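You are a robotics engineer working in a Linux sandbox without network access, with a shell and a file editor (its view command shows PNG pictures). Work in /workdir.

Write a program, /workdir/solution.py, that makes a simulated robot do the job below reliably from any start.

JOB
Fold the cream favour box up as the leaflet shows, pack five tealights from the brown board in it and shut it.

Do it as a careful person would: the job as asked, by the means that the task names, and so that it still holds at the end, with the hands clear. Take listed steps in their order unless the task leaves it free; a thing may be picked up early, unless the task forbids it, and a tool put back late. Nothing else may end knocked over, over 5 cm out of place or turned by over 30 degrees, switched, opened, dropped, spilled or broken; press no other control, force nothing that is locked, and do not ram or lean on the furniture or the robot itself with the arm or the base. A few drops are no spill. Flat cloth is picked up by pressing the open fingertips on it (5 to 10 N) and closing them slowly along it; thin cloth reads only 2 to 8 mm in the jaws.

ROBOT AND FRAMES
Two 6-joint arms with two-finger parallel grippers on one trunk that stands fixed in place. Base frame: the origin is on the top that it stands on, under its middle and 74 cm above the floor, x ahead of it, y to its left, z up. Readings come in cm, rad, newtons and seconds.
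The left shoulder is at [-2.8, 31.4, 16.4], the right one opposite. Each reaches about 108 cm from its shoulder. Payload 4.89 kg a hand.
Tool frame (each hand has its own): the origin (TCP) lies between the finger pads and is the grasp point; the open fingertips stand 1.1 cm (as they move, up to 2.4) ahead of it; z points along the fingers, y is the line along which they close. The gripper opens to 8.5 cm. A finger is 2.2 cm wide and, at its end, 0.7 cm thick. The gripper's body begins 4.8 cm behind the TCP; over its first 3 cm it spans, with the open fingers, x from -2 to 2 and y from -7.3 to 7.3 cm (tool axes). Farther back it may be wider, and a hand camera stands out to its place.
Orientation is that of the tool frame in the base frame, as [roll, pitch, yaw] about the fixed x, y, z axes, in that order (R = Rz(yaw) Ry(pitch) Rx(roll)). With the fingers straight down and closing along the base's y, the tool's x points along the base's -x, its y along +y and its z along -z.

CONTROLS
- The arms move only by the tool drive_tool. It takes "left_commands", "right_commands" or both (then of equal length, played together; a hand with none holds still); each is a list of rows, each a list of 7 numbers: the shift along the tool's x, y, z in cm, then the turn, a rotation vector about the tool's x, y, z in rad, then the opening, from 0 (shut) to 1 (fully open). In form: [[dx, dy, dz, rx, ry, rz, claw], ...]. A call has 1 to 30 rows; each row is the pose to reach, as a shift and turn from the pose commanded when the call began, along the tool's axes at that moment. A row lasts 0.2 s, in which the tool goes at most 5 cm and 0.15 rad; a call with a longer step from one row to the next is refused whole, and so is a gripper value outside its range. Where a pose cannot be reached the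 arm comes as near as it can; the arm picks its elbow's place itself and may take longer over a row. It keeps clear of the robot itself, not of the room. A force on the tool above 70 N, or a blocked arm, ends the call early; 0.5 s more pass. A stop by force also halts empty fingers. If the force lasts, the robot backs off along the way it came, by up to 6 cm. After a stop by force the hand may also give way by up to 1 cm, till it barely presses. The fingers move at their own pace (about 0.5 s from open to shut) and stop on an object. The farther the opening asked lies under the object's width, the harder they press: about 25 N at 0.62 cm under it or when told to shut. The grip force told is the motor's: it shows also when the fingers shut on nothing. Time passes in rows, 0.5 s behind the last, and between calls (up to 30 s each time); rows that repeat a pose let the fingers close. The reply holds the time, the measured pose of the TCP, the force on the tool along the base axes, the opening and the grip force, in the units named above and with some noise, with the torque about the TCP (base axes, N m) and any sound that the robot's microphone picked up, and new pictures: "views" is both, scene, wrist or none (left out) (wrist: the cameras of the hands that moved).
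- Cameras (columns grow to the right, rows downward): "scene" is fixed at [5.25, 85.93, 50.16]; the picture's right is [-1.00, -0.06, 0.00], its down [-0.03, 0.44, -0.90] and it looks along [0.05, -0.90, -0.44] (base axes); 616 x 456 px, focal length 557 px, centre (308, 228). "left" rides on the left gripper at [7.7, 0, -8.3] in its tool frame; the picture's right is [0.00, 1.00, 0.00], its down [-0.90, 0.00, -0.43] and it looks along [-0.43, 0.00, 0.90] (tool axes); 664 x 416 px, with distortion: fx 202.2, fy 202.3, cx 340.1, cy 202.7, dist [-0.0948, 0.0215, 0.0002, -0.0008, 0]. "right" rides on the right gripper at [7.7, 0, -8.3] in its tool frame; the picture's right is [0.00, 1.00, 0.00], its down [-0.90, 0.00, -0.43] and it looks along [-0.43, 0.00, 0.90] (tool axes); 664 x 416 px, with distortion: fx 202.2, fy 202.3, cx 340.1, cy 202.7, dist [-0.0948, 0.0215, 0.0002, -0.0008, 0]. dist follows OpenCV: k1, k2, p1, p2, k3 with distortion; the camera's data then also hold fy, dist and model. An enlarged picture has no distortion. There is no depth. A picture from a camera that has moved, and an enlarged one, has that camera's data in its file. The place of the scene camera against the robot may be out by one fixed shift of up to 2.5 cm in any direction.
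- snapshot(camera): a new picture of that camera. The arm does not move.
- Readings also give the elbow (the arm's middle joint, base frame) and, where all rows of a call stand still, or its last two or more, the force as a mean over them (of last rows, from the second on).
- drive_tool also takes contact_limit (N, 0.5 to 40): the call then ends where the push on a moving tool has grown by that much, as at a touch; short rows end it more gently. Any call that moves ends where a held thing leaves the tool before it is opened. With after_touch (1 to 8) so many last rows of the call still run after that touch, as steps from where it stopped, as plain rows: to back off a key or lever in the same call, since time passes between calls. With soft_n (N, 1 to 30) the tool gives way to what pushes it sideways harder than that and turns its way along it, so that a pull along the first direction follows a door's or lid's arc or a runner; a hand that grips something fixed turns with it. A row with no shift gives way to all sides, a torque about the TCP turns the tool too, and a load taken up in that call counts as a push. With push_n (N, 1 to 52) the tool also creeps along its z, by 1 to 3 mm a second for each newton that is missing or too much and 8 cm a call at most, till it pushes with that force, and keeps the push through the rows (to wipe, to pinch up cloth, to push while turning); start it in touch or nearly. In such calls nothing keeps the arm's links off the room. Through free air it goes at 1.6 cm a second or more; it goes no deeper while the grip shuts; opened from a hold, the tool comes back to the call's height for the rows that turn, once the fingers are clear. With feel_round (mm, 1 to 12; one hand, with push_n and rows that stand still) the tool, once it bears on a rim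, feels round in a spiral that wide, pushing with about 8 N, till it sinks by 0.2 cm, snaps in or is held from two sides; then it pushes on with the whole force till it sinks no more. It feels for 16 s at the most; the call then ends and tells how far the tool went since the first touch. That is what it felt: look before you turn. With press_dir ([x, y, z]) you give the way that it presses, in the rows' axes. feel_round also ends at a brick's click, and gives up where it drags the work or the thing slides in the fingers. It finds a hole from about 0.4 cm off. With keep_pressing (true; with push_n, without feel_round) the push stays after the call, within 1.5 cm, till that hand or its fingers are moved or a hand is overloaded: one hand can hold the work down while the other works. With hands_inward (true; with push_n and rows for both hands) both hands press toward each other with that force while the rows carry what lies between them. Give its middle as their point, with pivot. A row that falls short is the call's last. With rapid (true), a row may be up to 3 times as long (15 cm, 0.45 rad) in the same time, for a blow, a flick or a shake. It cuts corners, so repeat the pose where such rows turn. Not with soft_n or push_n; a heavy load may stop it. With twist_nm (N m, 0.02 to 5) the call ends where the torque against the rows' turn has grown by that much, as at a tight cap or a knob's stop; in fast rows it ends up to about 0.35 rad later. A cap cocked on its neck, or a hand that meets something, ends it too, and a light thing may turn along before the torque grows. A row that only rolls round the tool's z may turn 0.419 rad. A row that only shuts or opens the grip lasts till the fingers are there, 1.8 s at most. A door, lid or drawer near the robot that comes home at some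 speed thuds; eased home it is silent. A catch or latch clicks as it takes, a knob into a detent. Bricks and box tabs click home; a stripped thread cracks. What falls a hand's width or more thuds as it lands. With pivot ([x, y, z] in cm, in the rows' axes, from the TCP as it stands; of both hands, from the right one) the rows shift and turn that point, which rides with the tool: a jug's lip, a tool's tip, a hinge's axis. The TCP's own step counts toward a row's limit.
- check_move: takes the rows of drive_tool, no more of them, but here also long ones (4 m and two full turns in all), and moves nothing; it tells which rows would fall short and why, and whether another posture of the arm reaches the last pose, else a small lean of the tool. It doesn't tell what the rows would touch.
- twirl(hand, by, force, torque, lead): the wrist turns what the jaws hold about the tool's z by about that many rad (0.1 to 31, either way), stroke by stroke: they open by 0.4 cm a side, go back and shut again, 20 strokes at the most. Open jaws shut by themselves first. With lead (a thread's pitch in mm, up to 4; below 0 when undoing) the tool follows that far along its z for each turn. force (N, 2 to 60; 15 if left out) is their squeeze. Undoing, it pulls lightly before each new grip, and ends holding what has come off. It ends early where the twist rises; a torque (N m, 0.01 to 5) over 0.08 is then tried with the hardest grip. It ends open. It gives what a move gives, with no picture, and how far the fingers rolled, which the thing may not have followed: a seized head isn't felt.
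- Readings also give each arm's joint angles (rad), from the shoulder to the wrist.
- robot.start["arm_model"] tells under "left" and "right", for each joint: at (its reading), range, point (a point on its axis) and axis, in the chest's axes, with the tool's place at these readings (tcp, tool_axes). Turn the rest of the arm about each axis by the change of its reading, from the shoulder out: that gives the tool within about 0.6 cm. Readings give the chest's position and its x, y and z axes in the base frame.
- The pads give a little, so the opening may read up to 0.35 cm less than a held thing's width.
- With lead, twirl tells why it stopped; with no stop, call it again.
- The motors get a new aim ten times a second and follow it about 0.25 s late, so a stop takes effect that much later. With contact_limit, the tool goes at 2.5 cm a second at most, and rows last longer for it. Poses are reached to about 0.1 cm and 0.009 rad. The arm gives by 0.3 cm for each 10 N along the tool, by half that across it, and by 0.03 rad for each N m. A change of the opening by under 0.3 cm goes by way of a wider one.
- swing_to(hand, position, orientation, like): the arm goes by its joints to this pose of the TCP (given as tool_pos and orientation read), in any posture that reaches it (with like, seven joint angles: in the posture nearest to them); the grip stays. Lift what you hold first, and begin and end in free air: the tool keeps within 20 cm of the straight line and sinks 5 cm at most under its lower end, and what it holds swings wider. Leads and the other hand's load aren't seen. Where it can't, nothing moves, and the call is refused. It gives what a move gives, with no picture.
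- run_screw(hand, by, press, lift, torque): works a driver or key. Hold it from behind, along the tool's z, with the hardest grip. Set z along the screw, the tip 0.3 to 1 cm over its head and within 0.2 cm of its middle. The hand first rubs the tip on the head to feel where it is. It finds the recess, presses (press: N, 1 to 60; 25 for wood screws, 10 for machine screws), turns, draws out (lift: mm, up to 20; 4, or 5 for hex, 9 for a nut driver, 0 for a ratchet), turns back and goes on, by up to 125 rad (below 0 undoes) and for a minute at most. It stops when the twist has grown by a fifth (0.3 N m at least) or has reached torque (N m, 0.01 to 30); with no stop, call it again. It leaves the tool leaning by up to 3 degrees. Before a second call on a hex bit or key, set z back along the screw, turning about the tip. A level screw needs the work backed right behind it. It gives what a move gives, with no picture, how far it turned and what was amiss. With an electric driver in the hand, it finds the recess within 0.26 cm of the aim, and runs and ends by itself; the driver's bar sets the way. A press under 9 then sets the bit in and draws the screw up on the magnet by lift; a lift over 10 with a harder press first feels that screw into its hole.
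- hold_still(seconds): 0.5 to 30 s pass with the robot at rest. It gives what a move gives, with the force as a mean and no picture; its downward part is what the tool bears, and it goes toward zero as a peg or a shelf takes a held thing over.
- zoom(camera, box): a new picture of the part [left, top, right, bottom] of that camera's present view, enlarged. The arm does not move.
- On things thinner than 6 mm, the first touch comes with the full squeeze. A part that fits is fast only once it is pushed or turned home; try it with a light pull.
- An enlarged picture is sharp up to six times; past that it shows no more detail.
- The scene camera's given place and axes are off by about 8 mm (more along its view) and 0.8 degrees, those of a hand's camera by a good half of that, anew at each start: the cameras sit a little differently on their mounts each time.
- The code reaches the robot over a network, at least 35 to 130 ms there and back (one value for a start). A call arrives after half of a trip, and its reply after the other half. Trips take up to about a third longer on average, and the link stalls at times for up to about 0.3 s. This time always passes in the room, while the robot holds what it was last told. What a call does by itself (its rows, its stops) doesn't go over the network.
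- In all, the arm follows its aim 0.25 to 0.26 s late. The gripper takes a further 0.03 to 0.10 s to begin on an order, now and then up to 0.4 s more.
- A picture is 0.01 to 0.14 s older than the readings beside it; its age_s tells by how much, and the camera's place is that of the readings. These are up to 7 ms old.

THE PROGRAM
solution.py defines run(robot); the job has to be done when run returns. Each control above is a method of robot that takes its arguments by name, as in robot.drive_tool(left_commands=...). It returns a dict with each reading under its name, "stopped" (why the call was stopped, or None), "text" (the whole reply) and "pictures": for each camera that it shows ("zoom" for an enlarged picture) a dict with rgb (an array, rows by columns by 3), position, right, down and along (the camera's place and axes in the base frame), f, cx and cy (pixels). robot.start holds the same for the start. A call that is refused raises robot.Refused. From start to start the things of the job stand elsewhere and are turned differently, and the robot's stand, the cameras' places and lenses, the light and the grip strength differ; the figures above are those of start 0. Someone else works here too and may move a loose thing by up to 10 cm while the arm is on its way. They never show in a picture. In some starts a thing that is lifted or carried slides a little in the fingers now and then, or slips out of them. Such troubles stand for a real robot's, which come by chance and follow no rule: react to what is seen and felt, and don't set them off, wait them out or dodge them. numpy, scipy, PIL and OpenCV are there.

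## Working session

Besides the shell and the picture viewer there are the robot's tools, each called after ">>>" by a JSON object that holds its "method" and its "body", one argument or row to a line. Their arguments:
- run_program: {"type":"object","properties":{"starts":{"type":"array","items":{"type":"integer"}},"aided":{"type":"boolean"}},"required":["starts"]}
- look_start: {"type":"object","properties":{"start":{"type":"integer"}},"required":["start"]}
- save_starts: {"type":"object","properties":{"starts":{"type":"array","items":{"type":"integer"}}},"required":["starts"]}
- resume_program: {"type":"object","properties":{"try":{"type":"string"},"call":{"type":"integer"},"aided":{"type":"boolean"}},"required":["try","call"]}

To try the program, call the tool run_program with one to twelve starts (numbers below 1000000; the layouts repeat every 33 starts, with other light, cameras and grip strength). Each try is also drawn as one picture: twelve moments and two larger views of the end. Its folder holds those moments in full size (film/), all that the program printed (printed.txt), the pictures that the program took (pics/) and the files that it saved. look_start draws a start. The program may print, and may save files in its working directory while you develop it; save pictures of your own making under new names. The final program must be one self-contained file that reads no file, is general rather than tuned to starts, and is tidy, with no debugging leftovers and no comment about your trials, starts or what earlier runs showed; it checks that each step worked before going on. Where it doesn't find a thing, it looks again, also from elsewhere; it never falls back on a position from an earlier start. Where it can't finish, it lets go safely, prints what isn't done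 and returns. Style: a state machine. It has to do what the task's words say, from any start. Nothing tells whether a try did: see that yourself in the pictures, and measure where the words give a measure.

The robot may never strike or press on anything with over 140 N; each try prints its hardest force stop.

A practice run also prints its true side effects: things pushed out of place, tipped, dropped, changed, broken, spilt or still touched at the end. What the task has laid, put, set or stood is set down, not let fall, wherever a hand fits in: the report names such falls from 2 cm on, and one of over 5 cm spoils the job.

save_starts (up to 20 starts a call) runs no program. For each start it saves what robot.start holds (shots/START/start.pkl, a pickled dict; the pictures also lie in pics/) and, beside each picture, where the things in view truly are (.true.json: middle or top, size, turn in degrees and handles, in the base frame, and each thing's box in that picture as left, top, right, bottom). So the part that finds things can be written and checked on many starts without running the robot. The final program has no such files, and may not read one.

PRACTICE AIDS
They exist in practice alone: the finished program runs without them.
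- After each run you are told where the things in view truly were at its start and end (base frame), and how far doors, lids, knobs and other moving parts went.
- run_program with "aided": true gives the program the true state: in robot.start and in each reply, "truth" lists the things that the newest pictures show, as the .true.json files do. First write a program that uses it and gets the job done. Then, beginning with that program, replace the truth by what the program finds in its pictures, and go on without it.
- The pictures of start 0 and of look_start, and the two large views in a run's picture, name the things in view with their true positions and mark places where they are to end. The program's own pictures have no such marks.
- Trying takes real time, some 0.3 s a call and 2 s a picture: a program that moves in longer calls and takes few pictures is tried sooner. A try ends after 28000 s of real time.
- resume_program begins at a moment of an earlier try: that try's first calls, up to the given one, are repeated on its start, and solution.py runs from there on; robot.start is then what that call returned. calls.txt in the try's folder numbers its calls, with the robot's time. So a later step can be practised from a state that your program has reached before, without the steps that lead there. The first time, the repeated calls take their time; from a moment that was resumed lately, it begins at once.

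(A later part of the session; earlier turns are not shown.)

```bash
cd /workdir; cat src/a_geom.py
```

```text
"""Fold the favour box as its leaflet shows, pack five tealights in it and shut it.

Lengths are in cm and angles in degrees, except joint angles. For every fold one hand presses the
card down while the other bends a panel well past its final angle, since creases spring back.
"""
import re
from collections import namedtuple

import cv2
import numpy as np
from scipy import ndimage, optimize
from scipy.spatial.transform import Rotation

X, Y, Z = np.eye(3)
Pose = namedtuple('Pose', 'p R w')  # TCP position, tool axes, opening


class Trouble(Exception):
    """A step cannot go on as planned."""


# ---------------------------------------------------------------- geometry

def norm(v):
    return np.linalg.norm(v, axis=-1)


def unit(v):
    v = np.asarray(v, float)
    return v / np.maximum(norm(v), 1e-9)[..., None]


def sind(a):
    return np.sin(np.radians(a))


def cosd(a):
    return np.cos(np.radians(a))


def rot(axis, angle):
    return Rotation.from_rotvec(unit(axis) * np.radians(angle)).as_matrix()


def rot_z(angle):
    c, s = cosd(angle), sind(angle)
    o = 0 * c
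    return np.stack([np.stack(row, -1) for row in ((c, -s, o), (s, c, o), (o, o, o + 1))], -2)


def turn_between(a, b):
    return Rotation.from_matrix(a.T @ b).as_rotvec()


def frame(z, y):
    """Tool axes with the fingers along z, closing as nearly along y as they can."""
    z = unit(z)
    y = unit(y - z * (y * z).sum(-1, keepdims=True))
    return np.stack([np.cross(y, z), y, z], -1)


def apply(R, p):
    return (R @ np.asarray(p, float)[..., None])[..., 0]


def vec(*parts):
    return np.stack(np.broadcast_arrays(*parts), -1).astype(float)


def chain(a, b, n):
    return [a + (b - a) * t for t in np.linspace(0, 1, n)]


def rect(x0, x1, y0, y1):
    return [(x0, y0), (x1, y0), (x1, y1), (x0, y1)]


def to_world(place, points):
    """Points (n, 3) of a thing that stands at place = (x, y, yaw), or at each of many places."""
    place = np.asarray(place, float)
    return points @ np.swapaxes(rot_z(place[..., 2]), -1, -2) + (place * [1, 1, 0])[..., None, :]


def to_local(place, points):
    place = np.asarray(place, float)
    return (points - (place * [1, 1, 0])[..., None, :]) @ rot_z(place[..., 2])


def pose_at(place, pose):
    place = np.asarray(place, float)
    turn = rot_z(place[..., 2])
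    return Pose(apply(turn, pose.p) + place * [1, 1, 0], turn @ pose.R, pose.w)


def shifted(pose, step):
    return pose._replace(p=pose.p + step)


def gaps(a, ra, b, rb):
    """Smallest distance between two sets of spheres."""
    a, b = a.astype('f'), b.astype('f')
    d = a @ np.swapaxes(-2 * b, -1, -2)
    d += (a * a).sum(-1)[..., :, None]
    d += (b * b).sum(-1)[..., None, :]
    np.sqrt(np.abs(d, out=d), out=d)
    d -= np.add.outer(ra + np.zeros(a.shape[-2]), rb + np.zeros(b.shape[-2])).astype('f')
    return d.reshape(*d.shape[:-2], -1).min(-1)


def least(*values):
    return np.minimum.reduce(np.broadcast_arrays(*values))


def search(score, low, high, enough, rng, first=1200, rounds=14):
    """Evolutionary search in a box. score(candidates, floor) may skip what falls under floor."""
    low, high = np.array(low, float), np.array(high, float)
    new = rng.uniform(low, high, (first, len(low)))
    best, values = new[:0], np.zeros(0)
    for i in range(rounds):
        values = np.r_[values, score(new, values[-1] if i else -15)]
        order = np.argsort(-values)[:40]
        best, values = np.r_[best, new][order], values[order]
        if values[0] > enough:
            break
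        steps = rng.normal(size=(400, len(low))) * (rng.random((400, len(low))) < .4)
        new = np.clip(best[rng.integers(0, 40, 400)] + steps * (high - low) * .15 * .85 ** i, low, high)
    return values[0], best[0]


# ---------------------------------------------------------------- the robot's shape
# The left arm (side -1) mirrors the right one (side 1). An arm is a string of spheres:
# foot, shoulder, upper arm, elbow, forearm, wrist, gripper, camera and fingers.

FOOT = np.array([6, -42, 16.4])
JOINT_LOW = np.array([-1.6, -1.5, .4, -1, .45, -2.95])
JOINT_HIGH = np.array([2.3, 1.8, 2.76, 4.6, 2.7, 2.95])
RADII = np.repeat([10.4, 8.3, 5.5, 8.2, 7, 5.2, 4.6, 6.4, 4.6, 4.4, 3.8, 4.6, 4.1, 2.7, 1.2, 1.5, 1.2],
                  [4, 4, 7, 5, 3, 1, 3, 4, 2, 2, 1, 2, 3, 1, 1, 6, 4])
UPPER, ELBOW, WRIST, HAND, TIPS = 8, 17, 29, 36, 49
MAST = np.array(chain(vec(0, 0, 10), vec(-17, 0, 80), 24) + chain(vec(-10, 0, 10), vec(6, 0, 10), 7)
                + [vec(0, 0, 4), vec(-17, 0, 82)])
MAST_RADII = np.repeat([3.2, 2.7, 4.8, 10], [24, 7, 1, 1])
TIP_CORNERS = np.array([[x, y, 0] for x in (1.1, -1.1) for y in (.65, -.65)])
STIFFNESS = 30  # N per cm


def tip_length(width):
    """How far the fingertips stand ahead of the TCP at this opening."""
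    return 2.4 - 5.715 * (.995 - np.sqrt(1 - ((np.asarray(width) / 2 - .577) / 5.715) ** 2))


def tip_at(point, R, width):
    return Pose(point - tip_length(width) * R[..., 2], R, width)


def inverse(side, pose):
    """Joint angles for a pose, and whether they are usable."""
    mirror = np.array([1, side, 1.])
    z, x = pose.R[..., 2] * mirror, pose.R[..., 0] * mirror
    centre = pose.p * mirror - 24.2 * z - FOOT
    radius = norm(centre[..., :2])
    q1 = np.arctan2(centre[..., 1], centre[..., 0]) - np.arcsin(np.minimum(13.4 / radius, 1))
    q1 = (q1 + 2.2) % (2 * np.pi) - 2.2
    out = vec(np.cos(q1), np.sin(q1), 0)
    across = np.cross(Z, out)
    q5 = np.arccos(np.clip((z * across).sum(-1), -1, 1))
    link = unit(np.cross(z, across))
    pitch = np.arctan2(-link[..., 2], (link * out).sum(-1))
    wrist = centre - 10 * link
    u, h = (wrist * out).sum(-1), wrist[..., 2]
    bend = (u * u + h * h - 42.5 ** 2 - 39.2 ** 2) / (2 * 42.5 * 39.2)
    q3 = np.arccos(np.clip(bend, -1, 1))
    q2 = np.arctan2(u, h) - np.arctan2(39.2 * np.sin(q3), 42.5 + 39.2 * np.cos(q3))
    q4 = (q2 + q3 - pitch + 1.335) % (2 * np.pi) - 1.335
    q6 = np.arctan2((np.cross(-link, x) * z).sum(-1), (-link * x).sum(-1))
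    q = vec(q1, q2, q3, q4, q5, q6)
    return q, joints_usable(q) & (radius > 14)


def joints_usable(q, slack=0.):
    """Within the limits and away from singular postures."""
    q2, q23, pitch = q[..., 1], q[..., 1] + q[..., 2], q[..., 1] + q[..., 2] - q[..., 3]
    reach = 42.5 * np.sin(q2) + 39.2 * np.sin(q23) + 10 * np.cos(pitch)
    return (q > JOINT_LOW - slack).all(-1) & (q < JOINT_HIGH + slack).all(-1) & (reach > 8 - 30 * slack)


def forward(side, q, width=0.):
    """The tool's pose and the arm's spheres at these joint angles."""
    q1, q2, q3, q4, q5, q6 = (q[..., i, None] for i in range(6))
    out = np.cos(q1) * X + np.sin(q1) * Y
    n = np.cross(Z, out)
    upper = np.sin(q2) * out + np.cos(q2) * Z
    fore = np.sin(q2 + q3) * out + np.cos(q2 + q3) * Z
    pitch = q2 + q3 - q4
    link = np.cos(pitch) * out - np.sin(pitch) * Z
    z = n * np.cos(q5) - (np.sin(pitch) * out + np.cos(pitch) * Z) * np.sin(q5)
    x = -link * np.cos(q6) - np.cross(z, link) * np.sin(q6)
    y = np.cross(z, x)
    foot = FOOT + 0 * out
    shoulder, elbow = foot + 13.8 * n, foot + .7 * n + 42.5 * upper
    wrist1 = elbow + 39.2 * fore
    wrist2 = wrist1 + 12.7 * n
    wrist3 = wrist2 + 10 * link
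    tcp = wrist3 + 24.2 * z
    w = np.asarray(width, float)[..., None]
    tip = tcp + tip_length(w) * z
    spheres = (chain(foot - 10 * Z, foot + 2 * Z, 4) + chain(shoulder - 10 * n, shoulder + 2 * n, 4)
               + chain(shoulder + 4 * upper, shoulder + 40 * upper, 9) + chain(elbow + 2 * n, elbow + 14 * n, 3)
               + chain(elbow + fore, elbow + 36 * fore, 9) + chain(wrist1 - 2 * n, wrist1 + 12 * n, 4)
               + chain(wrist2 + 3 * link, wrist2 + 11 * link, 3) + chain(wrist3 - 2 * z, wrist3 + 15.5 * z, 5)
               + [tcp + 8.2 * x - 9.4 * z, tcp + 5.5 * x - 12 * z]
               + [point for s in (1, -1) for point in chain(tip + s * (w / 2 + 1.8) * y - 5.3 * z,
                                                            tcp + s * (4.9 + .08 * w) * y - (6.6 + .28 * w) * z, 3)]
               + [tip + s * (w / 2 + .3) * y - h * z for s in (1, -1) for h in (1.2, 3)])
    mirror = np.array([1, side, 1.])
    x, z = x * mirror, z * mirror
    return Pose(tcp * mirror, np.stack([x, np.cross(z, x), z], -1), width), np.stack(spheres, -2) * mirror


def arm_gap(a, b):
    return np.minimum(gaps(a[..., ELBOW:, :], RADII[ELBOW:], b, RADII),
                      gaps(a[..., :ELBOW, :], RADII[:ELBOW], b[..., ELBOW:, :], RADII[ELBOW:]))


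# ---------------------------------------------------------------- the box's shape
# Box frame: origin in the middle of the base, y toward the lid. A state maps panels to fold angles.

CARD = .3
Panel = namedtuple('Panel', 'parent hinge out length outline')
PANELS = {
    'base': Panel(None, 0 * X, X, 0, rect(-8.66, 8.66, -6.69, 6.66)),
    'front wall': Panel('base', -6.69 * Y, -Y, 5.29, rect(-8.66, 8.66, -11.98, -6.69)),
    'wall top': Panel('front wall', -11.98 * Y, -Y, .68, rect(-8.66, 8.66, -12.66, -11.98)),
    'inner wall': Panel('wall top', -12.66 * Y, -Y, 5.24, rect(-8.3, 8.3, -17.9, -12.66)),
    'back wall': Panel('base', 6.66 * Y, Y, 5.28, rect(-8.66, 8.66, 6.66, 11.94)),
    'lid': Panel('back wall', 11.94 * Y, Y, 12.46, rect(-8.18, 8.18, 11.94, 24.25)),
    'flap': Panel('lid', 24.25 * Y, Y, 4.45, [(-8.1, 24.25), (8.1, 24.25), (7, 28.7), (-7, 28.7)]),
}
for sx, hand in ((-1, 'left'), (1, 'right')):
    PANELS[hand + ' side'] = Panel('base', sx * 8.66 * X, sx * X, 5.26, rect(sx * 8.66, sx * 13.92, -6.31, 6.31))
    PANELS[hand + ' wing'] = Panel('lid', sx * 8.18 * X, sx * X, 4., [
        (sx * x, y) for x, y in ((8.18, 12.5), (10.6, 14.5), (12.2, 18), (12.2, 22.5), (8.18, 23.8))])
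    for sy, end in ((-1, 'front'), (1, 'back')):
        PANELS[f'{hand} {end} ear'] = Panel(hand + ' side', sy * 6.31 * Y, sy * Y, 5.9, [
            (sx * x, sy * y) for x, y in ((9, 6.31), (13.7, 6.31), (13.7, 10.7), (12.2, 12.2), (9, 12.2))])
SIDES = ['left side', 'right side']
EARS = ['left front ear', 'right front ear', 'left back ear', 'right back ear']
FRONT = ['front wall', 'wall top', 'inner wall']
LID_FLAPS = ['left wing', 'right wing', 'flap']


def folded(name, points, state):
    """Where points of a panel of the flat blank come to lie."""
    points = np.array(points, float)
    while name != 'base':
        panel = PANELS[name]
        if state.get(name):
            hinge = panel.hinge + CARD / 2 * Z
            points = hinge + (points - hinge) @ rot(np.cross(panel.out, Z), state[name]).T
        name = panel.parent
    return points


def standing_sides(state):
    return [name for name in SIDES if state.get(name, 0) > 50]


def along(outline, step):
    corners = np.array(outline, float)
    return np.concatenate([np.linspace(a, b, int(norm(b - a) / step) + 1, endpoint=False)
                           for a, b in zip(corners, np.roll(corners, -1, 0))])


def thinned(points):
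    return points[np.unique(np.round(points / 1.5), axis=0, return_index=True)[1]]


def box_points(state):
    return thinned(np.concatenate([folded(name, vec(*along(panel.outline, 2.2).T, CARD / 2), state)
                                   for name, panel in PANELS.items()]))


def raised(points):
    return np.r_[points[points[:, 2] > 1.5], [-50 * Z]]


# ---------------------------------------------------------------- the room

BOARD = np.array([8.5, 12, .9])  # half width, half length, thickness
LEAFLET = np.array([21, 9.65, 26.5])  # half width, half depth, height
LIGHT_RADIUS, LIGHT_HEIGHT = 2.1, 2.


class Room:
    """Where things were last seen, and how much room that leaves."""

    def __init__(self):
        self.box = self.board = self.leaflet = None  # places (x, y, yaw)
        self.state = {}
        self.lights = np.zeros((0, 3))  # middles of the tealights outside the box
        self.table = None  # x of its back and front edge

    def table_gap(self, points):
        return np.minimum(points[..., 0] - self.table[0], self.table[1] - points[..., 0])

    def leaflet_gap(self, points, radii):
        if self.leaflet is None:
            return (points[..., 2] - radii - LEAFLET[2]).min(-1)
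        x, y, z = np.moveaxis(to_local(self.leaflet, points), -1, 0)
        slope = .551 * z - .834 * (y + LEAFLET[1]) - .5
        return (np.maximum.reduce([abs(x) - LEAFLET[0], abs(y) - LEAFLET[1], z - LEAFLET[2], slope]) - radii).min(-1)

    def arm_gap(self, spheres):
        """Room round an arm. It stays over the table; only an elbow on the box's side may overhang."""
        def part(first, last=None):
            return spheres[..., first:last, :], RADII[first:last]
        x, y, z = np.moveaxis(part(UPPER)[0], -1, 0)
        r = RADII[UPPER:]
        y = abs(y) if self.board is None else y * np.sign(self.board[1])
        gap = least(gaps(*part(32), *part(0, 14)), gaps(*part(WRIST, 31), *part(0, 4)) + 2,
                    gaps(*part(UPPER), MAST, MAST_RADII), (z - r)[..., :TIPS - UPPER].min(-1),
                    (least(60 - x, 34 + x, 61 - y, 78 + y) - r).min(-1), self.leaflet_gap(*part(WRIST)))
        return gap

    def light_gap(self, spheres, lights=None):
        lights = self.lights if lights is None else lights
        return gaps(spheres[..., HAND:, :], RADII[HAND:], np.r_[lights, [-50 * Z]], 1.5)

    def box_gap(self, places, points):
        """Room round the box's points at each of these places. Flat card slides under the robot."""
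        world, z = to_world(places, points), points[:, 2]
        beside = abs(to_local(self.board, world))[..., :2] - BOARD[:2]
        beside = norm(np.maximum(beside, 0)) + np.minimum(beside.max(-1), 0)
        feet = norm(np.abs(world[..., :2] * [0, 1]) + world[..., :2] * [1, 0] - [FOOT[0], -FOOT[1]])
        high = z > 6.5
        return least(self.leaflet_gap(world, 0), np.maximum(beside, z - 3).min(-1),
                     (norm(world[..., :2]) - 5 + 20 * (z < .8)).min(-1), (feet - 10.8 + 11 * (z < 2)).min(-1),
                     gaps(world[:, high], 0, MAST, MAST_RADII) if high.any() else 9,
                     gaps(world, 0, np.r_[self.lights, [-50 * Z]], LIGHT_RADIUS),
                     self.table_gap(places) - 7)
```

```bash
cd /workdir; cat src/b_rig.py src/c_eyes.py
```

```text
# ---------------------------------------------------------------- moving

class Arm:
    def __init__(self, name, reply):
        self.name, self.side = name, 1 if name == 'right' else -1
        self.holding = False
        self.read(reply)
        self.aim = self.pose

    def read(self, reply):
        def get(key):
            return np.array(reply[f'{self.name}_{key}'], float)
        axes = Rotation.from_euler('xyz', get('orientation')).as_matrix()
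        self.pose = Pose(get('tool_pos'), axes, float(np.clip(get('gripper_width'), 0, 8.5)))
        self.force = get('ft_force')
        self.q = np.delete(get('joint angles'), 2)

    def spheres(self):
        return forward(self.side, self.q, self.pose.w)[1]


class Rig:
    """Both arms, moved along checked paths."""

    def __init__(self, robot, room):
        self.robot, self.room = robot, room
        self.arms = [Arm('left', robot.start), Arm('right', robot.start)]
        self.rng = np.random.default_rng(0)
        self.lost_hold = False

    def other(self, arm):
        return self.arms[arm is self.arms[0]]

    def call(self, name, **arguments):
        try:
            reply = getattr(self.robot, name)(**arguments)
        except self.robot.Refused as why:
            raise Trouble(f'{name} was refused: {why}')
        DEV.called(name, reply)  #DEV
        for arm in self.arms:
            if arm.name + '_tool_pos' in reply:
                arm.read(reply)
        return reply

    def play(self, paths, step=4., turn=.14, wait=0, **options):
        """Move the arms through poses. A hand that holds the card down keeps pressing meanwhile.
        Returns whether a contact limit ended the move."""
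        count = len(next(iter(paths.values())))
        paths = {**{arm: [arm.aim] * count for arm in self.arms if arm.holding}, **paths}
        rows = {arm: [arm.aim] for arm in paths}
        for i in range(count):
            legs = {arm: (rows[arm][-1], path[i], turn_between(rows[arm][-1].R, path[i].R))
                    for arm, path in paths.items()}
            n = int(max(max(norm(b.p - a.p) / step, norm(r) / turn) for a, b, r in legs.values()) + .999) or 1
            for arm, (a, b, r) in legs.items():
                rows[arm] += [Pose(a.p + (b.p - a.p) * t, a.R @ Rotation.from_rotvec(r * t).as_matrix(), b.w)
                              for t in np.arange(1, n + 1) / n]
        rows = {arm: poses[1:] + poses[-1:] * wait for arm, poses in rows.items()}
        while any(rows.values()):
            n = min(next((i for i, pose in enumerate(poses[:30]) if norm(turn_between(arm.aim.R, pose.R)) > 2.6),
                         min(30, len(poses))) for arm, poses in rows.items())
            commands = {arm.name + '_commands': [
                [*map(float, arm.aim.R.T @ (p - arm.aim.p)), *map(float, turn_between(arm.aim.R, R)), float(w / 8.5)]
                for p, R, w in poses[:n]] for arm, poses in rows.items()}
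            reply = self.call('drive_tool', views='none', **commands, **options)
            stopped = reply['stopped'] or ('out of reach' in reply['text'] and 'a pose was out of reach')
            if not stopped:
                for arm in rows:
                    arm.aim, rows[arm] = rows[arm][n - 1], rows[arm][n:]
                continue
            DEV.log('   stop:', stopped[:400], '|', DEV.extra(reply), *[a.q for a in rows])  #DEV
            for arm in rows:
                arm.aim = arm.pose._replace(w=arm.aim.w)
            if 'left the tool' in stopped:
                self.lost_hold = True
                done = int(re.search(r'row (\d+)', stopped)[1]) - 1
                return self.play({arm: poses[done:] for arm, poses in rows.items()}, 4.9, .149, **options)
            if 'as much as was asked' in stopped:
                return True
            raise Trouble(stopped)
        return False

    def spheres_at(self, arm, poses):
        """The arm's spheres at these poses, and the room round each."""
        poses = Pose(*map(np.array, zip(*poses)))
        q, usable = inverse(arm.side, poses)
        spheres = forward(arm.side, q, poses.w)[1]
        return spheres, np.where(usable, self.room.arm_gap(spheres), -20)

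    def path_gap(self, arm, poses):
        """The room round an arm along these poses, with the other arm parked at its best."""
        spheres, gap = self.spheres_at(arm, poses)
        q = inverse(arm.side, Pose(*map(np.array, zip(*poses))))[0]
        if gap.min() < 0 or abs(np.diff(q, axis=0)).max(initial=0) > 2:
            return min(gap.min(), -1)
        return min(gap.min(), self.parkings(self.other(arm), spheres[::3])[2].max() - 1)

    def parkings(self, arm, others):
        """Raised postures of an arm: joint angles, poses, and their gaps to these spheres of the other arm."""
        q = np.array([[q1, -.12, bend, bend - .12, np.pi / 2, np.clip(arm.q[5], -1.5, 1.5)]
                      for q1 in (1.7, 1.3, .9, .5, 0, -.4) for bend in (1.2, .7)])
        poses, spheres = forward(arm.side, q, np.zeros(len(q)))
        gap = arm_gap(others[:, None], spheres[None]).min(0)
        return q, poses, np.where(self.room.arm_gap(spheres) > 1.5, gap, -20)

    def route(self, arm, goal, width, margin):
        """Joint angles along a free way to goal, by two random trees; None if there is none."""
        start, others = arm.q, self.other(arm).spheres()
        box = np.zeros((1, 3)) if self.room.box is None else to_world(self.room.box, box_points(self.room.state))

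        def line(a, b):
            return np.linspace(a, b, int(abs(a - b).max() / .04) + 2)

        def clearance(q):
            spheres = forward(arm.side, q, width + 0 * q[:, 0])[1]
            hand, radii = spheres[:, WRIST:], RADII[WRIST:]
            return least(self.room.arm_gap(spheres), arm_gap(spheres, others), (hand[..., 2] - radii).min(-1) - 6,
                         gaps(hand, radii, raised(box), 0))

        def free(q):
            need = least(margin, ends[0] - .3 + 4 * abs(q - start).max(1), ends[1] - .3 + 4 * abs(q - goal).max(1))
            return (clearance(q) > need) & joints_usable(q, .08)

        def nearest(tree, q):
            return min(tree, key=lambda branch: abs(branch[-1] - q).sum())

        ends = clearance(np.array([start, goal]))
        if arm_gap(forward(arm.side, goal, width)[1], others) < .2:
            return None
        trees, way = [[[start]], [[goal]]], [start, goal]
        if not free(line(start, goal)).all():
            for i in range(600):
                growing, facing = trees[i % 2], trees[1 - i % 2]
                q = growing[self.rng.integers(len(growing))][-1] + self.rng.normal(size=6) * [.4, .3, .3, .3, .2, .4]
                branch = nearest(growing, q)
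                leg = line(branch[-1], q)
                reached = np.cumprod(free(leg)).sum()
                if reached < 3:
                    continue
                growing.append(branch + [leg[reached - 1]])
                meeting = nearest(facing, leg[reached - 1])
                if free(line(leg[reached - 1], meeting[-1])).all():
                    way = (growing[-1] + meeting[::-1])[::-1 if i % 2 else 1]
                    break
            else:
                return None
        legs, i = [], 0
        while i < len(way) - 1:
            j = next((j for j in range(len(way) - 1, i + 1, -1) if free(line(way[i], way[j])).all()), i + 1)
            legs.append(line(way[i], way[j]))
            i = j
        return np.concatenate(legs)

    def travel(self, arm, goal, may_park=True):
        """Bring a hand through free air to a pose."""
        q, usable = inverse(arm.side, goal)
        if not usable:
            raise Trouble('a pose is out of reach')
        for margin in (3, 1.5):
            way = self.route(arm, q, max(goal.w, arm.pose.w), margin)
            if way is not None:
                break
        else:
            if not may_park or self.other(arm).holding:
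                raise Trouble(f'no free way for the {arm.name} arm')
            self.park(self.other(arm), forward(arm.side, np.linspace(arm.q, q, 8), np.zeros(8))[1])
            return self.travel(arm, goal, False)
        p, R, _ = forward(arm.side, way)[0]
        rows = [0]
        for i in range(1, len(way) - 1):
            if norm(p[i + 1] - p[rows[-1]]) > 4.8 or norm(turn_between(R[rows[-1]], R[i + 1])) > .148:
                rows.append(i)
        self.play({arm: [Pose(p[i], R[i], goal.w) for i in rows[1:]] + [goal]}, 4.9, .149, wait=1)
        arm.aim = arm.pose._replace(w=goal.w)

    def park(self, arm, others, first=True):
        """Take an arm up out of the way of these spheres of the other arm."""
        q, poses, gap = self.parkings(arm, others)
        blocked = self.parkings(arm, self.other(arm).spheres()[None])[2] < 2
        best = np.argmax(least(gap, 7) - .3 * abs(q - arm.q).max(1) - abs(q[:, 0] - .6) - blocked * (2 if first else 30))
        if blocked[best] and first:
            self.park(self.other(arm), forward(arm.side, q[best][None], np.zeros(1))[1], False)
        self.travel(arm, Pose(poses.p[best], poses.R[best], 0.), False)

    def make_way(self, arm, poses):
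        """Park the other arm if it stands near these poses."""
        spheres, idle = self.spheres_at(arm, poses)[0], self.other(arm)
        if arm_gap(spheres, idle.spheres()).min() < 5:
            self.park(idle, spheres)


# ---------------------------------------------------------------- looking

class Eyes:
    def __init__(self, rig):
        self.rig, self.room = rig, rig.room

    def go_look(self, target, yaws, heights, favourite=None):
        """Bring a hand's camera over a point, with the other hand out of the view. Returns the arm."""
        rig, options = self.rig, []
        for arm in rig.arms:
            for rank, height in enumerate(heights):
                for yaw in yaws:
                    for lean in (0, -15, 15):
                        R = rot_z(yaw) @ frame(vec(0, sind(lean), -cosd(lean)), Y)
                        pose = Pose(target - height * R[:, 2] - 3 * R[:, 0], R, 0.)
                        turn = abs(inverse(arm.side, pose)[0] - arm.q).max()
                        value = min(rig.path_gap(arm, [pose]), 3) - .3 * rank - .03 * abs(lean) - .1 * turn
                        options.append((value + .4 * (arm is favourite), arm, pose))
        value, arm, pose = max(options, key=lambda option: option[0])
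        if value < 0:
            raise Trouble('no hand can look from there')
        idle, spheres = rig.other(arm), rig.spheres_at(arm, [pose])[0]
        sight = np.array(chain(target, pose.p, 5))
        if arm_gap(spheres, idle.spheres()).min() < 5 or gaps(idle.spheres()[ELBOW:], RADII[ELBOW:], sight, 0) < 14:
            rig.park(idle, spheres)
        rig.travel(arm, pose)
        return arm
```

```bash
cd /workdir; cat src/d_plan.py
```

```text
# ---------------------------------------------------------------- planning the folds
# A Mark says where the working fingertip's leading corner is to be, in the box frame.

Mark = namedtuple('Mark', 'point state width normal roll', defaults=(0., None, 0.))
HOVER = 9
# How far a panel is bent, and where it then comes to rest.
BENDS = {**dict.fromkeys(SIDES, (161, 90)), **dict.fromkeys(EARS, (150, 87)),
         'left wing': (162, 92), 'right wing': (162, 92), 'flap': (166, 98)}


def shifted_mark(mark, step):
    return mark._replace(point=mark.point + step)


def hovering(mark):
    return mark._replace(point=np.r_[mark.point[:2], max(HOVER, mark.point[2] + 3)])


class Task:
    """Something to do at the box. A stance is a vector of the choices left free, within self.bounds;
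    self.start and self.swept are the box's points before and during the work."""

    def clearance(self, room, side, places, stances, floor):
        """The smallest gap that each stance leaves; those under floor need not be exact."""
        raise NotImplementedError

    def plan(self, room, rng, shift_box):
        """The best (clearance, box place, stance, working side), with the box where it is or moved."""
        span = np.array([14, 16, 50. * bool(standing_sides(room.state))]) * shift_box
        here = room.box[None]
        now, swept = min(.5, room.box_gap(here, self.start)[0]), room.box_gap(here, self.swept)[0] + 1.5

        def score(side, trials, floor):
            places, stances = trials[:, :3], trials[:, 3:]
            if not shift_box:
                return np.minimum(swept, self.clearance(room, side, places, stances, floor))
            gap, cost = room.box_gap(places, self.swept) + 1, .02 * norm((places - here) * [1, 1, .25])
            rows = gap - cost > floor
            if rows.any():
                on_way = [room.box_gap(here + (places[rows] - here) * t, self.start) - now + 2.2 for t in (.33, .67)]
                gap[rows] = least(gap[rows], *on_way, self.clearance(room, side, places[rows], stances[rows], floor))
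            return gap - cost

        found = []
        for side in (1, -1) if room.box[1] > 0 else (-1, 1):
            value, best = search(lambda trials, floor: score(side, trials, floor),
                                 np.r_[room.box - span, self.bounds[0]], np.r_[room.box + span, self.bounds[1]],
                                 2.3, rng, *((3000, 22) if shift_box else (1200, 12)))
            found.append((value, best[:3], best[3:], side))
            if value > 2.2:
                break
        return max(found, key=lambda result: result[0])


class Fold(Task):
    """A two-handed fold. Its stance: where along the edge the finger works, its lean outward and
    sideways, its roll; where the other hand presses, its lean and roll."""

    def __init__(self, name, out, marks, along=(0, 0), hold=(-6.5, 6.5, -4.5, 4.5), lean=(-10, -2),
                 rolls=(90, 270), offset=5., on_wall=False):
        self.name, self.out, self.across = name, out, np.cross(Z, out)
        self.marks, self.rolls, self.offset, self.on_wall = marks, np.array(rolls, float), offset, on_wall
        self.bounds = np.array([along, lean, (-25, 25), (0, len(rolls) - .001), hold[:2], hold[2:],
                                (-.6, .6), (-.6, -.2 if on_wall else .6), (-180, 180)], float).T
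        shapes = [box_points(mark.state) for mark in marks]
        self.start, self.swept = shapes[0], thinned(np.concatenate(shapes))
        self.shapes = [raised(shape) for shape in shapes]

    def work(self, stance, mark):
        """The working hand's pose. As it rolls for a pinch, it also comes upright."""
        tilt = np.tan(np.radians(stance[..., 1:3])) * [1 - mark.roll / 90, 1]
        roll = self.rolls[stance[..., 3].astype(int)] + mark.roll * np.sign(stance[..., 3] - 2)
        R = frame(-Z - tilt @ [self.out, self.across], rot_z(roll) @ self.out)
        corners = TIP_CORNERS @ np.swapaxes(R, -1, -2)
        if mark.normal is None:
            lead = np.take_along_axis(corners, (corners @ (self.out + Z)).argmin(-1)[..., None, None], -2)[..., 0, :]
            lead = lead - mark.width / 2 * R[..., 1] * np.sign(R[..., 1] @ self.out)[..., None]
        else:
            reach = (corners @ mark.normal).max(-1) + np.maximum(0, -2 * R[..., 2] @ mark.normal)
            lead = reach[..., None] * mark.normal
        return tip_at(mark.point - lead + stance[..., :1] * abs(self.across), R, mark.width)

    def hold(self, stance, height=0.):
        """The pressing hand's pose: on flat card, or on the outer edge of the front wall's top."""
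        R = frame(-vec(stance[..., 6], stance[..., 7], 1), rot_z(stance[..., 8]) @ Y)
        corners = TIP_CORNERS @ np.swapaxes(R, -1, -2)
        y, z = stance[..., 5], CARD - corners[..., 2].min(-1)
        if self.on_wall:
            y, z = y - corners[..., 1].max(-1), 5.6 - corners[..., 2].min(-1) / 2
        return tip_at(vec(stance[..., 4], y, z + height), R, 0.)

    def clearance(self, room, side, places, stances, floor):
        def arm(arm_side, rows, pose, shape, last):
            q, usable = inverse(arm_side, pose_at(places[rows], pose))
            spheres = forward(arm_side, q, pose.w + 0 * q[:, 0])[1]
            card = gaps(to_local(places[rows], spheres[:, HAND:last]), RADII[HAND:last], shape, 0)
            gap = least(room.arm_gap(spheres), room.light_gap(spheres), card + (1.2 if last is None else 2))
            return spheres, np.where(usable, gap, -20), q[:, 5]

        lean = norm(stances[:, 6:8])
        cost = .15 * lean ** 2 + 1e-4 * stances[:, 2] ** 2
        line = (self.marks[0].point + stances[:, :1] * abs(self.across)) @ self.across
        rows = np.arange(len(places))
        holder, gap, _ = arm(-side, rows, self.hold(stances), raised(self.swept), TIPS if self.on_wall else None)
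        gap = least(gap, 2.5, 9 - 10 * lean, 2 + self.offset - abs(stances[:, 4:6] @ self.across[:2] - line))
        for pose in (self.hold(stances), self.work(stances, self.marks[0]))[:2 if self.marks[0].point[2] < 1 else 1]:
            gap = np.minimum(gap, room.table_gap(pose_at(places, pose).p) - .5)
        rolls = np.zeros(len(rows))
        for i, (mark, shape) in enumerate(zip(self.marks, self.shapes)):
            rows = rows[gap[rows] - cost[rows] > floor]
            if len(rows):
                worker, free, roll = arm(side, rows, self.work(stances[rows], mark), shape, TIPS)
                free, rolls[rows] = np.where(i * abs(roll - rolls[rows]) > i * 3.2, -20, free), roll
                gap[rows] = least(gap[rows], free, arm_gap(worker, holder[rows]))
        return gap - cost


class Edge:
    """Marks for a finger that works at the free edge of a panel. Under upright the edge rests against
    the finger's side, past upright the fingertip bears on the panel's outer face."""

    def __init__(self, name, state):
        self.name, self.state, self.panel = name, state, PANELS[name]

    def bent(self, angle, wall):
        if self.name == 'inner wall':
            return {**self.state, 'front wall': wall, 'wall top': angle * .55, 'inner wall': angle * .45}
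        if self.name == 'lid':
            return {**self.state, 'back wall': wall, 'lid': angle}
        state = {**self.state, self.name: angle}
        if self.name.endswith('side') and angle > 135:
            state.update({ear: 2 * (135 - angle) for ear in PANELS if PANELS[ear].parent == self.name})
        return state

    def __call__(self, angle, wall=0., overlap=1.1, push=0.):
        state, panel = self.bent(angle, wall), self.panel
        past = angle + wall > 90
        point = folded(self.name, panel.hinge + (panel.length - overlap * past) * panel.out, state)
        if not past:
            point[2] = max(point[2] - overlap, .1 if angle and overlap > .5 else -.1)
        return Mark(point - push * panel.out, state)


def flap_fold(name, state):
    edge, now, top = Edge(name, state), state.get(name, 0), BENDS[name][0]
    marks = [edge(now, push=-1), edge(60), edge(110), edge(top), hovering(edge(now, push=-1)), hovering(edge(75, push=-1))]
    along = (19.3, 21.3) if name.endswith('wing') else (-5, 5)
    hold = (-6.5, 6.5, -4.5, 4.5) if name.endswith('side') else (-6, 6, 13.5, 22)
    return Fold(name, edge.panel.out, marks, along, hold)


class EarFold(Fold):
    """The fingers hold the ear from above and turn with it, so that they do not push its side over."""

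    def __init__(self, name, state):
        self.name, self.state, self.side = name, state, PANELS[name].parent
        now, (top, rest) = state.get(name, 0), BENDS[name]
        marks = [self.mark(now, 2.5), *(self.mark(angle) for angle in (35, 75, 115, top)),
                 hovering(self.mark(now, 2.5)), hovering(self.mark(rest, 2.5))]
        hold = (-6.5, 6.5, -4.5, 10) if 'front' in name else (-6.5, 6.5, -10, 4.5)
        super().__init__(name, PANELS[self.side].out, marks, hold=hold, lean=(0, 0), rolls=(0, 180), offset=30)

    def mark(self, angle, width=0.):
        upright = np.clip((angle - self.state.get(self.name, 0)) / 30, 0, 1)
        state = {**self.state, self.name: angle, self.side: 89 * upright + self.state[self.side] * (1 - upright)}
        up, outward = PANELS[self.side].out, PANELS[self.name].out
        point = 11.7 * up + 10.3 * outward + CARD / 2 * Z
        point, higher, beside = folded(self.name, [point, point + up, point + Z], state)
        return Mark(point, state, width, frame(point - higher, beside - point))

    def work(self, stance, mark):
        lean = frame(vec(sind(stance[..., 2]), 0, cosd(stance[..., 2])), Y)
        R = mark.normal @ lean @ rot_z(self.rolls[stance[..., 3].astype(int)])
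        return tip_at(mark.point, R, CARD)._replace(w=mark.width)


def crease_mark(state, *angles):
    """The inner finger on the inner wall, so near its crease that the narrow wall top bends instead."""
    state = {**state, **dict(zip(FRONT, angles))}
    return Mark(folded('inner wall', PANELS['inner wall'].hinge - .7 * Y, state), state, 2.2, roll=90)


def pinch_mark(state, y, z, width):
    """The inner finger's pad at (y, z), the outer one beyond the front wall."""
    return Mark(vec(0, y + .65, z), {**state, 'front wall': 90, 'wall top': 90, 'inner wall': 45}, width, roll=90)


def front_angles(state):
    return state.get('front wall', 0), state.get('wall top', 0) + state.get('inner wall', 0)


def front_fold(state):
    edge, (wall, bend) = Edge('inner wall', state), front_angles(state)
    first, behind = edge(bend, wall, push=-1), crease_mark(state, 20, 10, 5)
    marks = [first, edge(70), edge(70, 40), edge(70, 86), hovering(first)] if wall < 30 else []
    marks += [hovering(behind)._replace(roll=45), hovering(behind), behind, crease_mark(state, 90, 90, 28),
              pinch_mark(state, -3.5, 4, 3.6), pinch_mark(state, -5.8, 1, 1), hovering(pinch_mark(state, -5, 0, 3))]
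    return Fold('inner wall', -Y, marks, (-2, 2), (-6.5, 6.5, 1.5, 5), (-8, -1), (90, 270, 90, 270), 6)


def lid_fold(state):
    edge = Edge('lid', state)
    first = edge(state.get('lid', 0), state.get('back wall', 0), push=-1)
    marks = [first, edge(60), edge(60, 35), edge(60, 70), edge(80, 80), edge(90, 90), hovering(first), hovering(edge(90, 90))]
    return Fold('lid', Y, marks, (-5.5, 5.5), (-7.5, 7.5, -6.3, -6.3), offset=11, on_wall=True)
```

```bash
cd /workdir; cat src/e_fold.py
```

```text
# ---------------------------------------------------------------- folding

def rolled_over(pose):
    return pose._replace(R=pose.R * [-1, -1, 1])


class Folder:
    """Carries out the folds."""

    def __init__(self, rig, eyes):
        self.rig, self.room, self.eyes = rig, rig.room, eyes
        self.fold = self.stance = self.worker = self.holder = None

    def box_grips(self, heading):
        """Ways to take hold of the box, as poses from above down to the hold: a pinch on a raised
        side, or two fingertips pressed on the flat base."""
        state = self.room.state
        sides = standing_sides(state)
        for lean in (0, -15, 15):
            for name in sides:
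                out = PANELS[name].out
                R = rot(X, lean) @ rot(Y, out[0] * (90 - state[name]) * .7) @ frame(-Z, X)
                grip = tip_at(folded(name, 11.3 * out + CARD / 2 * Z, state), R, 0.)
                ready = grip._replace(w=3.)
                yield lean, [shifted(ready, 7 * Z), shifted(ready, 3 * Z), ready, grip]
            if not sides:
                across = unit(np.cross(Z, heading + .01 * X))
                R = rot(across, lean) @ frame(-Z, across)
                yield lean, [tip_at((z + 1.1 * abs(sind(lean))) * Z, R, 5.) for z in (HOVER, 1.5, .5, -.3)]

    def shift_plan(self, goal):
        """The best (clearance, arm, poses) for taking the box to a place."""
        start, options = self.room.box, []
        places = np.linspace(start, goal, int(abs((goal - start) / [1, 1, 3]).max()) + 2)
        for lean, grip in self.box_grips(to_local(start, goal[None] * [1, 1, 0])[0]):
            for poses in (grip, [rolled_over(pose) for pose in grip]):
                path = ([pose_at(start, pose) for pose in poses] + [pose_at(place, poses[-1]) for place in places]
                        + [pose_at(goal, pose) for pose in poses[::-1]])
                options += [(min(3, self.rig.path_gap(arm, path)) - .01 * abs(lean), arm, path) for arm in self.rig.arms]
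        return max(options, key=lambda option: option[0])

    def shift_box(self, goal):
        """Move the box to a place, or part of the way if no hand can follow it so far."""
        rig = self.rig
        for share in (1, .65, .35):
            value, arm, path = self.shift_plan(self.room.box + share * (goal - self.room.box))
            DEV.log(' shift', arm.name, share, round(value, 1), self.room.box, '->', goal)  #DEV
            if value > .3:
                break
        else:
            return
        rig.make_way(arm, path)
        rig.travel(arm, path[0])
        self.eyes.confirm_box([arm], .6)
        if rig.play({arm: path[1:3]}, contact_limit=12):
            raise Trouble('something is under the hand')
        rig.play({arm: path[3:4]}, .4, wait=3)
        rig.play({arm: path[4:-3]})
        rig.play({arm: path[-3:-2]}, wait=3)
        rig.play({arm: path[-2:]})
        self.eyes.view_box(arm)

    def make_room(self, make_tasks):
        """Plan one of some tasks, moving the box if there is no room for any: (task, stance, working arm)."""
        rig, room = self.rig, self.room
        for attempt in range(6):
            tasks, values = make_tasks(room.state), []
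            for task in tasks:
                value, _, stance, side = task.plan(room, rig.rng, False)
                DEV.log(' plan', task.name, round(value, 1), side, stance)  #DEV
                if value > 1.3 - .25 * attempt:
                    return task, stance, rig.arms[side > 0]
                values.append(value)
            for i in np.argsort(values)[::-1]:
                value, place, _, _ = tasks[i].plan(room, rig.rng, True)
                DEV.log(' plan moved', tasks[i].name, round(value, 1), place)  #DEV
                if value > max(max(values) + .3, 1.4 - .25 * attempt):
                    self.shift_box(place)
                    break
        raise Trouble('there is no room to work')

    def take_stance(self, make_folds):
        """Press the card down and bring the working hand over the start of a fold."""
        rig, room = self.rig, self.room
        fold, stance, _ = self.fold, self.stance, self.worker = self.make_room(make_folds)
        holder = self.holder = rig.other(self.worker)
        down = [pose_at(room.box, fold.hold(stance, height)) for height in (HOVER, 3, -.7)]
        rig.make_way(holder, down)
        rig.travel(holder, down[0])
        self.eyes.confirm_box([holder], .3 if fold.on_wall else .8)
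        rig.play({holder: down[1:2]})
        if not rig.play({holder: down[2:]}, contact_limit=4) or holder.pose.p[2] > down[2].p[2] + 1.5:
            raise Trouble('the card is not at the expected height')
        DEV.log(' touch', holder.pose.p[2] - down[2].p[2] - .7, holder.force)  #DEV
        holder.holding = True
        for _ in range(2):
            sink = np.clip(((30 if fold.on_wall else 35) - holder.force[2]) / STIFFNESS, -.3, .8)
            rig.play({holder: [shifted(holder.aim, -sink * Z)]}, .4, wait=1)
        rig.travel(self.worker, self.poses([hovering(fold.marks[0])])[0])
        self.eyes.confirm_box(rig.arms, 1.2)

    def poses(self, marks, offset=0.):
        return [pose_at(self.room.box, self.fold.work(self.stance, mark._replace(point=mark.point + offset)))
                for mark in marks]

    def follow(self, marks, offset=0., **options):
        """Take the working finger through marks. Returns the force on it in the box's axes."""
        self.rig.play({self.worker: self.poses(marks, offset)}, **options)
        return self.worker.force @ rot_z(self.room.box[2])

    def let_go(self):
        holder = self.holder
        self.rig.play({holder: [shifted(holder.aim, rise * Z) for rise in (.7, 1.4, 3)]})
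        holder.holding = False
        self.rig.play({holder: [shifted(holder.aim, 6 * Z)]})

    def press_edge(self, mark, offset, force):
        """Press the finger against a panel's edge. Returns the offset from the marks that gives this force."""
        out = self.fold.out
        for _ in range(4):
            push = self.follow([mark], offset, step=.6, wait=1) @ out
            DEV.say(self, 'preload')  #DEV
            offset = offset + out * (push - force) / STIFFNESS
            if push > 4:
                return offset
        raise Trouble('the edge is not where it was seen')

    def lift_edge(self, edge, first_top, force):
        """Raise a flat panel's edge: press against it, carry it up by friction, and grip lower."""
        low = edge(0, overlap=.1, push=-.9)
        felt = self.follow([shifted_mark(low, 1.5 * Z), shifted_mark(low, .4 * Z), low], wait=1)
        offset = self.press_edge(edge(0, overlap=.1, push=.45), np.clip(felt[2] - 3, -4, 10) / STIFFNESS * Z, force)
        angles = [a for a in (0, 0, 3, 7, 12, 17, 22, 28, 34, 41, 48) if a <= first_top]
        self.follow([edge(a, overlap=.1, push=.45) for a in angles], offset, wait=1)
        DEV.say(self, 'stroke 1')  #DEV
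        overlap = .55 + .11 * edge.panel.length
        self.follow([edge(a, overlap=.1, push=-.8) for a in (first_top - 5, 22)] + [edge(12, 0, overlap, -1)], offset)
        offset = self.press_edge(edge(12, 0, overlap, .3), offset, 10)
        self.follow([edge(a, 0, overlap, .3) for a in (12, 17, 23, 29, 36, 43, 50)], offset)
        DEV.say(self, 'stroke 2')  #DEV

    def catch_edge(self, edge, angle, wall=0.):
        """Set the finger under the edge of a panel that already stands up."""
        self.follow([shifted_mark(edge(angle, wall, push=-1.2), 2 * Z), edge(angle, wall, push=-1.2), edge(angle, wall)])

    def fold_flap(self, names):
        self.take_stance(lambda state: [flap_fold(name, state) for name in names])
        name = self.fold.name
        top, rest = BENDS[name]
        edge, now = Edge(name, self.room.state), self.room.state.get(name, 0)
        if now < 20:
            self.lift_edge(edge, 34, 16)
        else:
            self.catch_edge(edge, min(now - 5, 75))
        self.follow([edge(a) for a in np.linspace(np.clip(now, 55, 80), top, 14)], wait=1)
        self.rig.call('hold_still', seconds=9)
        DEV.say(self, 'over')  #DEV
        away = edge(rest - 15, push=-1)
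        self.follow([edge(a) for a in np.linspace(top, rest, 7)] + [away, hovering(away)])
        self.room.state = {**edge.bent(min(top, 155), 0), name: rest}
        self.let_go()

    def turn_ear(self, names):
        self.take_stance(lambda state: [EarFold(name, state) for name in names])
        ear = self.fold
        now, (top, rest) = ear.state.get(ear.name, 0), BENDS[ear.name]
        self.follow([shifted_mark(ear.mark(now, 2.5), 3 * Z), ear.mark(now, 2.5)])
        self.follow([ear.mark(now)], wait=3)
        DEV.say(self, 'gripped')  #DEV
        self.follow([ear.mark(angle) for angle in np.linspace(now, 50, 8)], wait=1)
        DEV.say(self, 'ear 50')  #DEV
        self.follow([ear.mark(angle) for angle in np.linspace(50, top, 14)], wait=1)
        self.rig.call('hold_still', seconds=8)
        DEV.say(self, 'ear over')  #DEV
        self.follow([ear.mark(angle) for angle in np.linspace(top, rest, 9)])
        self.follow([ear.mark(rest, 2.5)], wait=2)
        self.follow([shifted_mark(ear.mark(rest, 2.5), 3 * Z), hovering(ear.mark(rest, 2.5))])
        self.room.state = {**ear.state, ear.name: rest}
        self.let_go()

    def fold_front(self):
        self.take_stance(lambda state: [front_fold(state)])
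        state = self.room.state
        if state.get('front wall', 0) < 30:
            self.raise_front(state)
            self.roll_over(state, 42, 22, 18)
        else:
            self.roll_over(state, *(state[name] for name in FRONT))
        self.tuck_tabs(state)
        self.room.state = {**state, **dict.fromkeys(FRONT + SIDES + EARS[:2], 90)}
        self.let_go()

    def raise_front(self, state):
        edge, (wall, bend) = Edge('inner wall', state), front_angles(state)
        if wall + bend < 15:
            self.lift_edge(edge, 48, 16)
        else:
            self.catch_edge(edge, bend - 5, wall)
        self.follow([edge(a, wall) for a in (56, 63, 70)] + [edge(70, a) for a in np.linspace(wall, 86, 11)], wait=15)
        DEV.say(self, 'up')  #DEV
        self.follow([edge(*angles) for angles in ((58, 80), (48, 70), (38, 58), (28, 45), (20, 33), (12, 25))])
        behind = hovering(crease_mark(state, 20, 10, 5))
        self.follow([behind._replace(roll=roll, width=0.) for roll in range(0, 91, 15)])

    def roll_over(self, state, wall, top, inner):
        """Push the front wall upright and bend its top square; bent less, it would keep the tabs out of
        their slots. The outer finger comes down behind the wall as the inner one slides on."""
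        behind = crease_mark(state, 20, 10, 5)
        rising = np.linspace([wall - 10, top, inner], [91, max(top, 35), max(inner, 28)], 7)
        self.follow([hovering(behind), behind] + [crease_mark(state, *angles) for angles in rising]
                    + [crease_mark(state, 92, angle, 28) for angle in (55, 75)], wait=1)
        DEV.say(self, 'crease')  #DEV
        self.follow([pinch_mark(state, -5.75, 4.8, 2.2)], step=.4, wait=10)
        DEV.say(self, 'flat')  #DEV
        self.follow([pinch_mark(state, *mark) for mark in ((-5.4, 5.1, 2.2), (-4.9, 5., 2.5), (-4.3, 4.7, 2.9))], wait=1)
        DEV.say(self, 'slid')  #DEV

    def tuck_tabs(self, state):
        """Pinch the two walls together low down, where the fingers have most leverage, then press the tabs home."""
        def pinch(*points):
            self.follow([pinch_mark(state, y, z, y + 6.86) for y, z in points], wait=1)

        marks = [pinch_mark(state, *mark) for mark in ((-3.7, 4.2, 3.4), (-3.5, 3, 3.4), (-3.7, 1.8, 3.1))]
        if self.rig.play({self.worker: self.poses(marks)}, contact_limit=25):
            raise Trouble('the front wall did not come upright')
        for _ in range(5):
            pinch((-4.2, 1.35))
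            DEV.say(self, 'low')  #DEV
            pinch((-4.7, 1.3), (-5.3, 1.45), (-5.9, 1.6))
            self.follow([pinch_mark(state, -6.38, 1.7, 0.)], wait=3)
            DEV.say(self, 'shut')  #DEV
            if self.worker.pose.w < 1.15:
                break
        self.follow([pinch_mark(state, -6.05, z, .65) for z in (1.6, 1.3, 1)], wait=2)
        DEV.say(self, 'down')  #DEV
        self.follow([pinch_mark(state, -5, 1.2, 2.7)], wait=2)
        DEV.say(self, 'loose')  #DEV
        self.follow([pinch_mark(state, -5, 7.5, 2.7), pinch_mark(state, -6.2, 7.5, 0.)], wait=2)
        self.follow([pinch_mark(state, -6.2, z, 0.) for z in (6.2, 5.7, 5.3, 5, 4.7)], wait=2)
        DEV.say(self, 'home')  #DEV
        self.follow([pinch_mark(state, -6.2, z, 0.) for z in (6, HOVER)])

    def shut_lid(self):
        self.take_stance(lambda state: [lid_fold(state)])
        edge = Edge('lid', self.room.state)
        self.lift_edge(edge, 41, 12)
        self.follow([edge(a) for a in (55, 60)])
        DEV.say(self, 'lid')  #DEV
        for angle, wall in ((60, 15), (60, 35), (60, 55), (60, 70), (70, 75), (80, 80), (85, 85), (90, 88)):
            self.follow([edge(angle, wall)], step=1.5)
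            DEV.say(self, f'lid {angle} {wall}')  #DEV
        DEV.lid(self, edge)  #DEV
        self.follow([hovering(edge(90, 90))])
        self.let_go()
```

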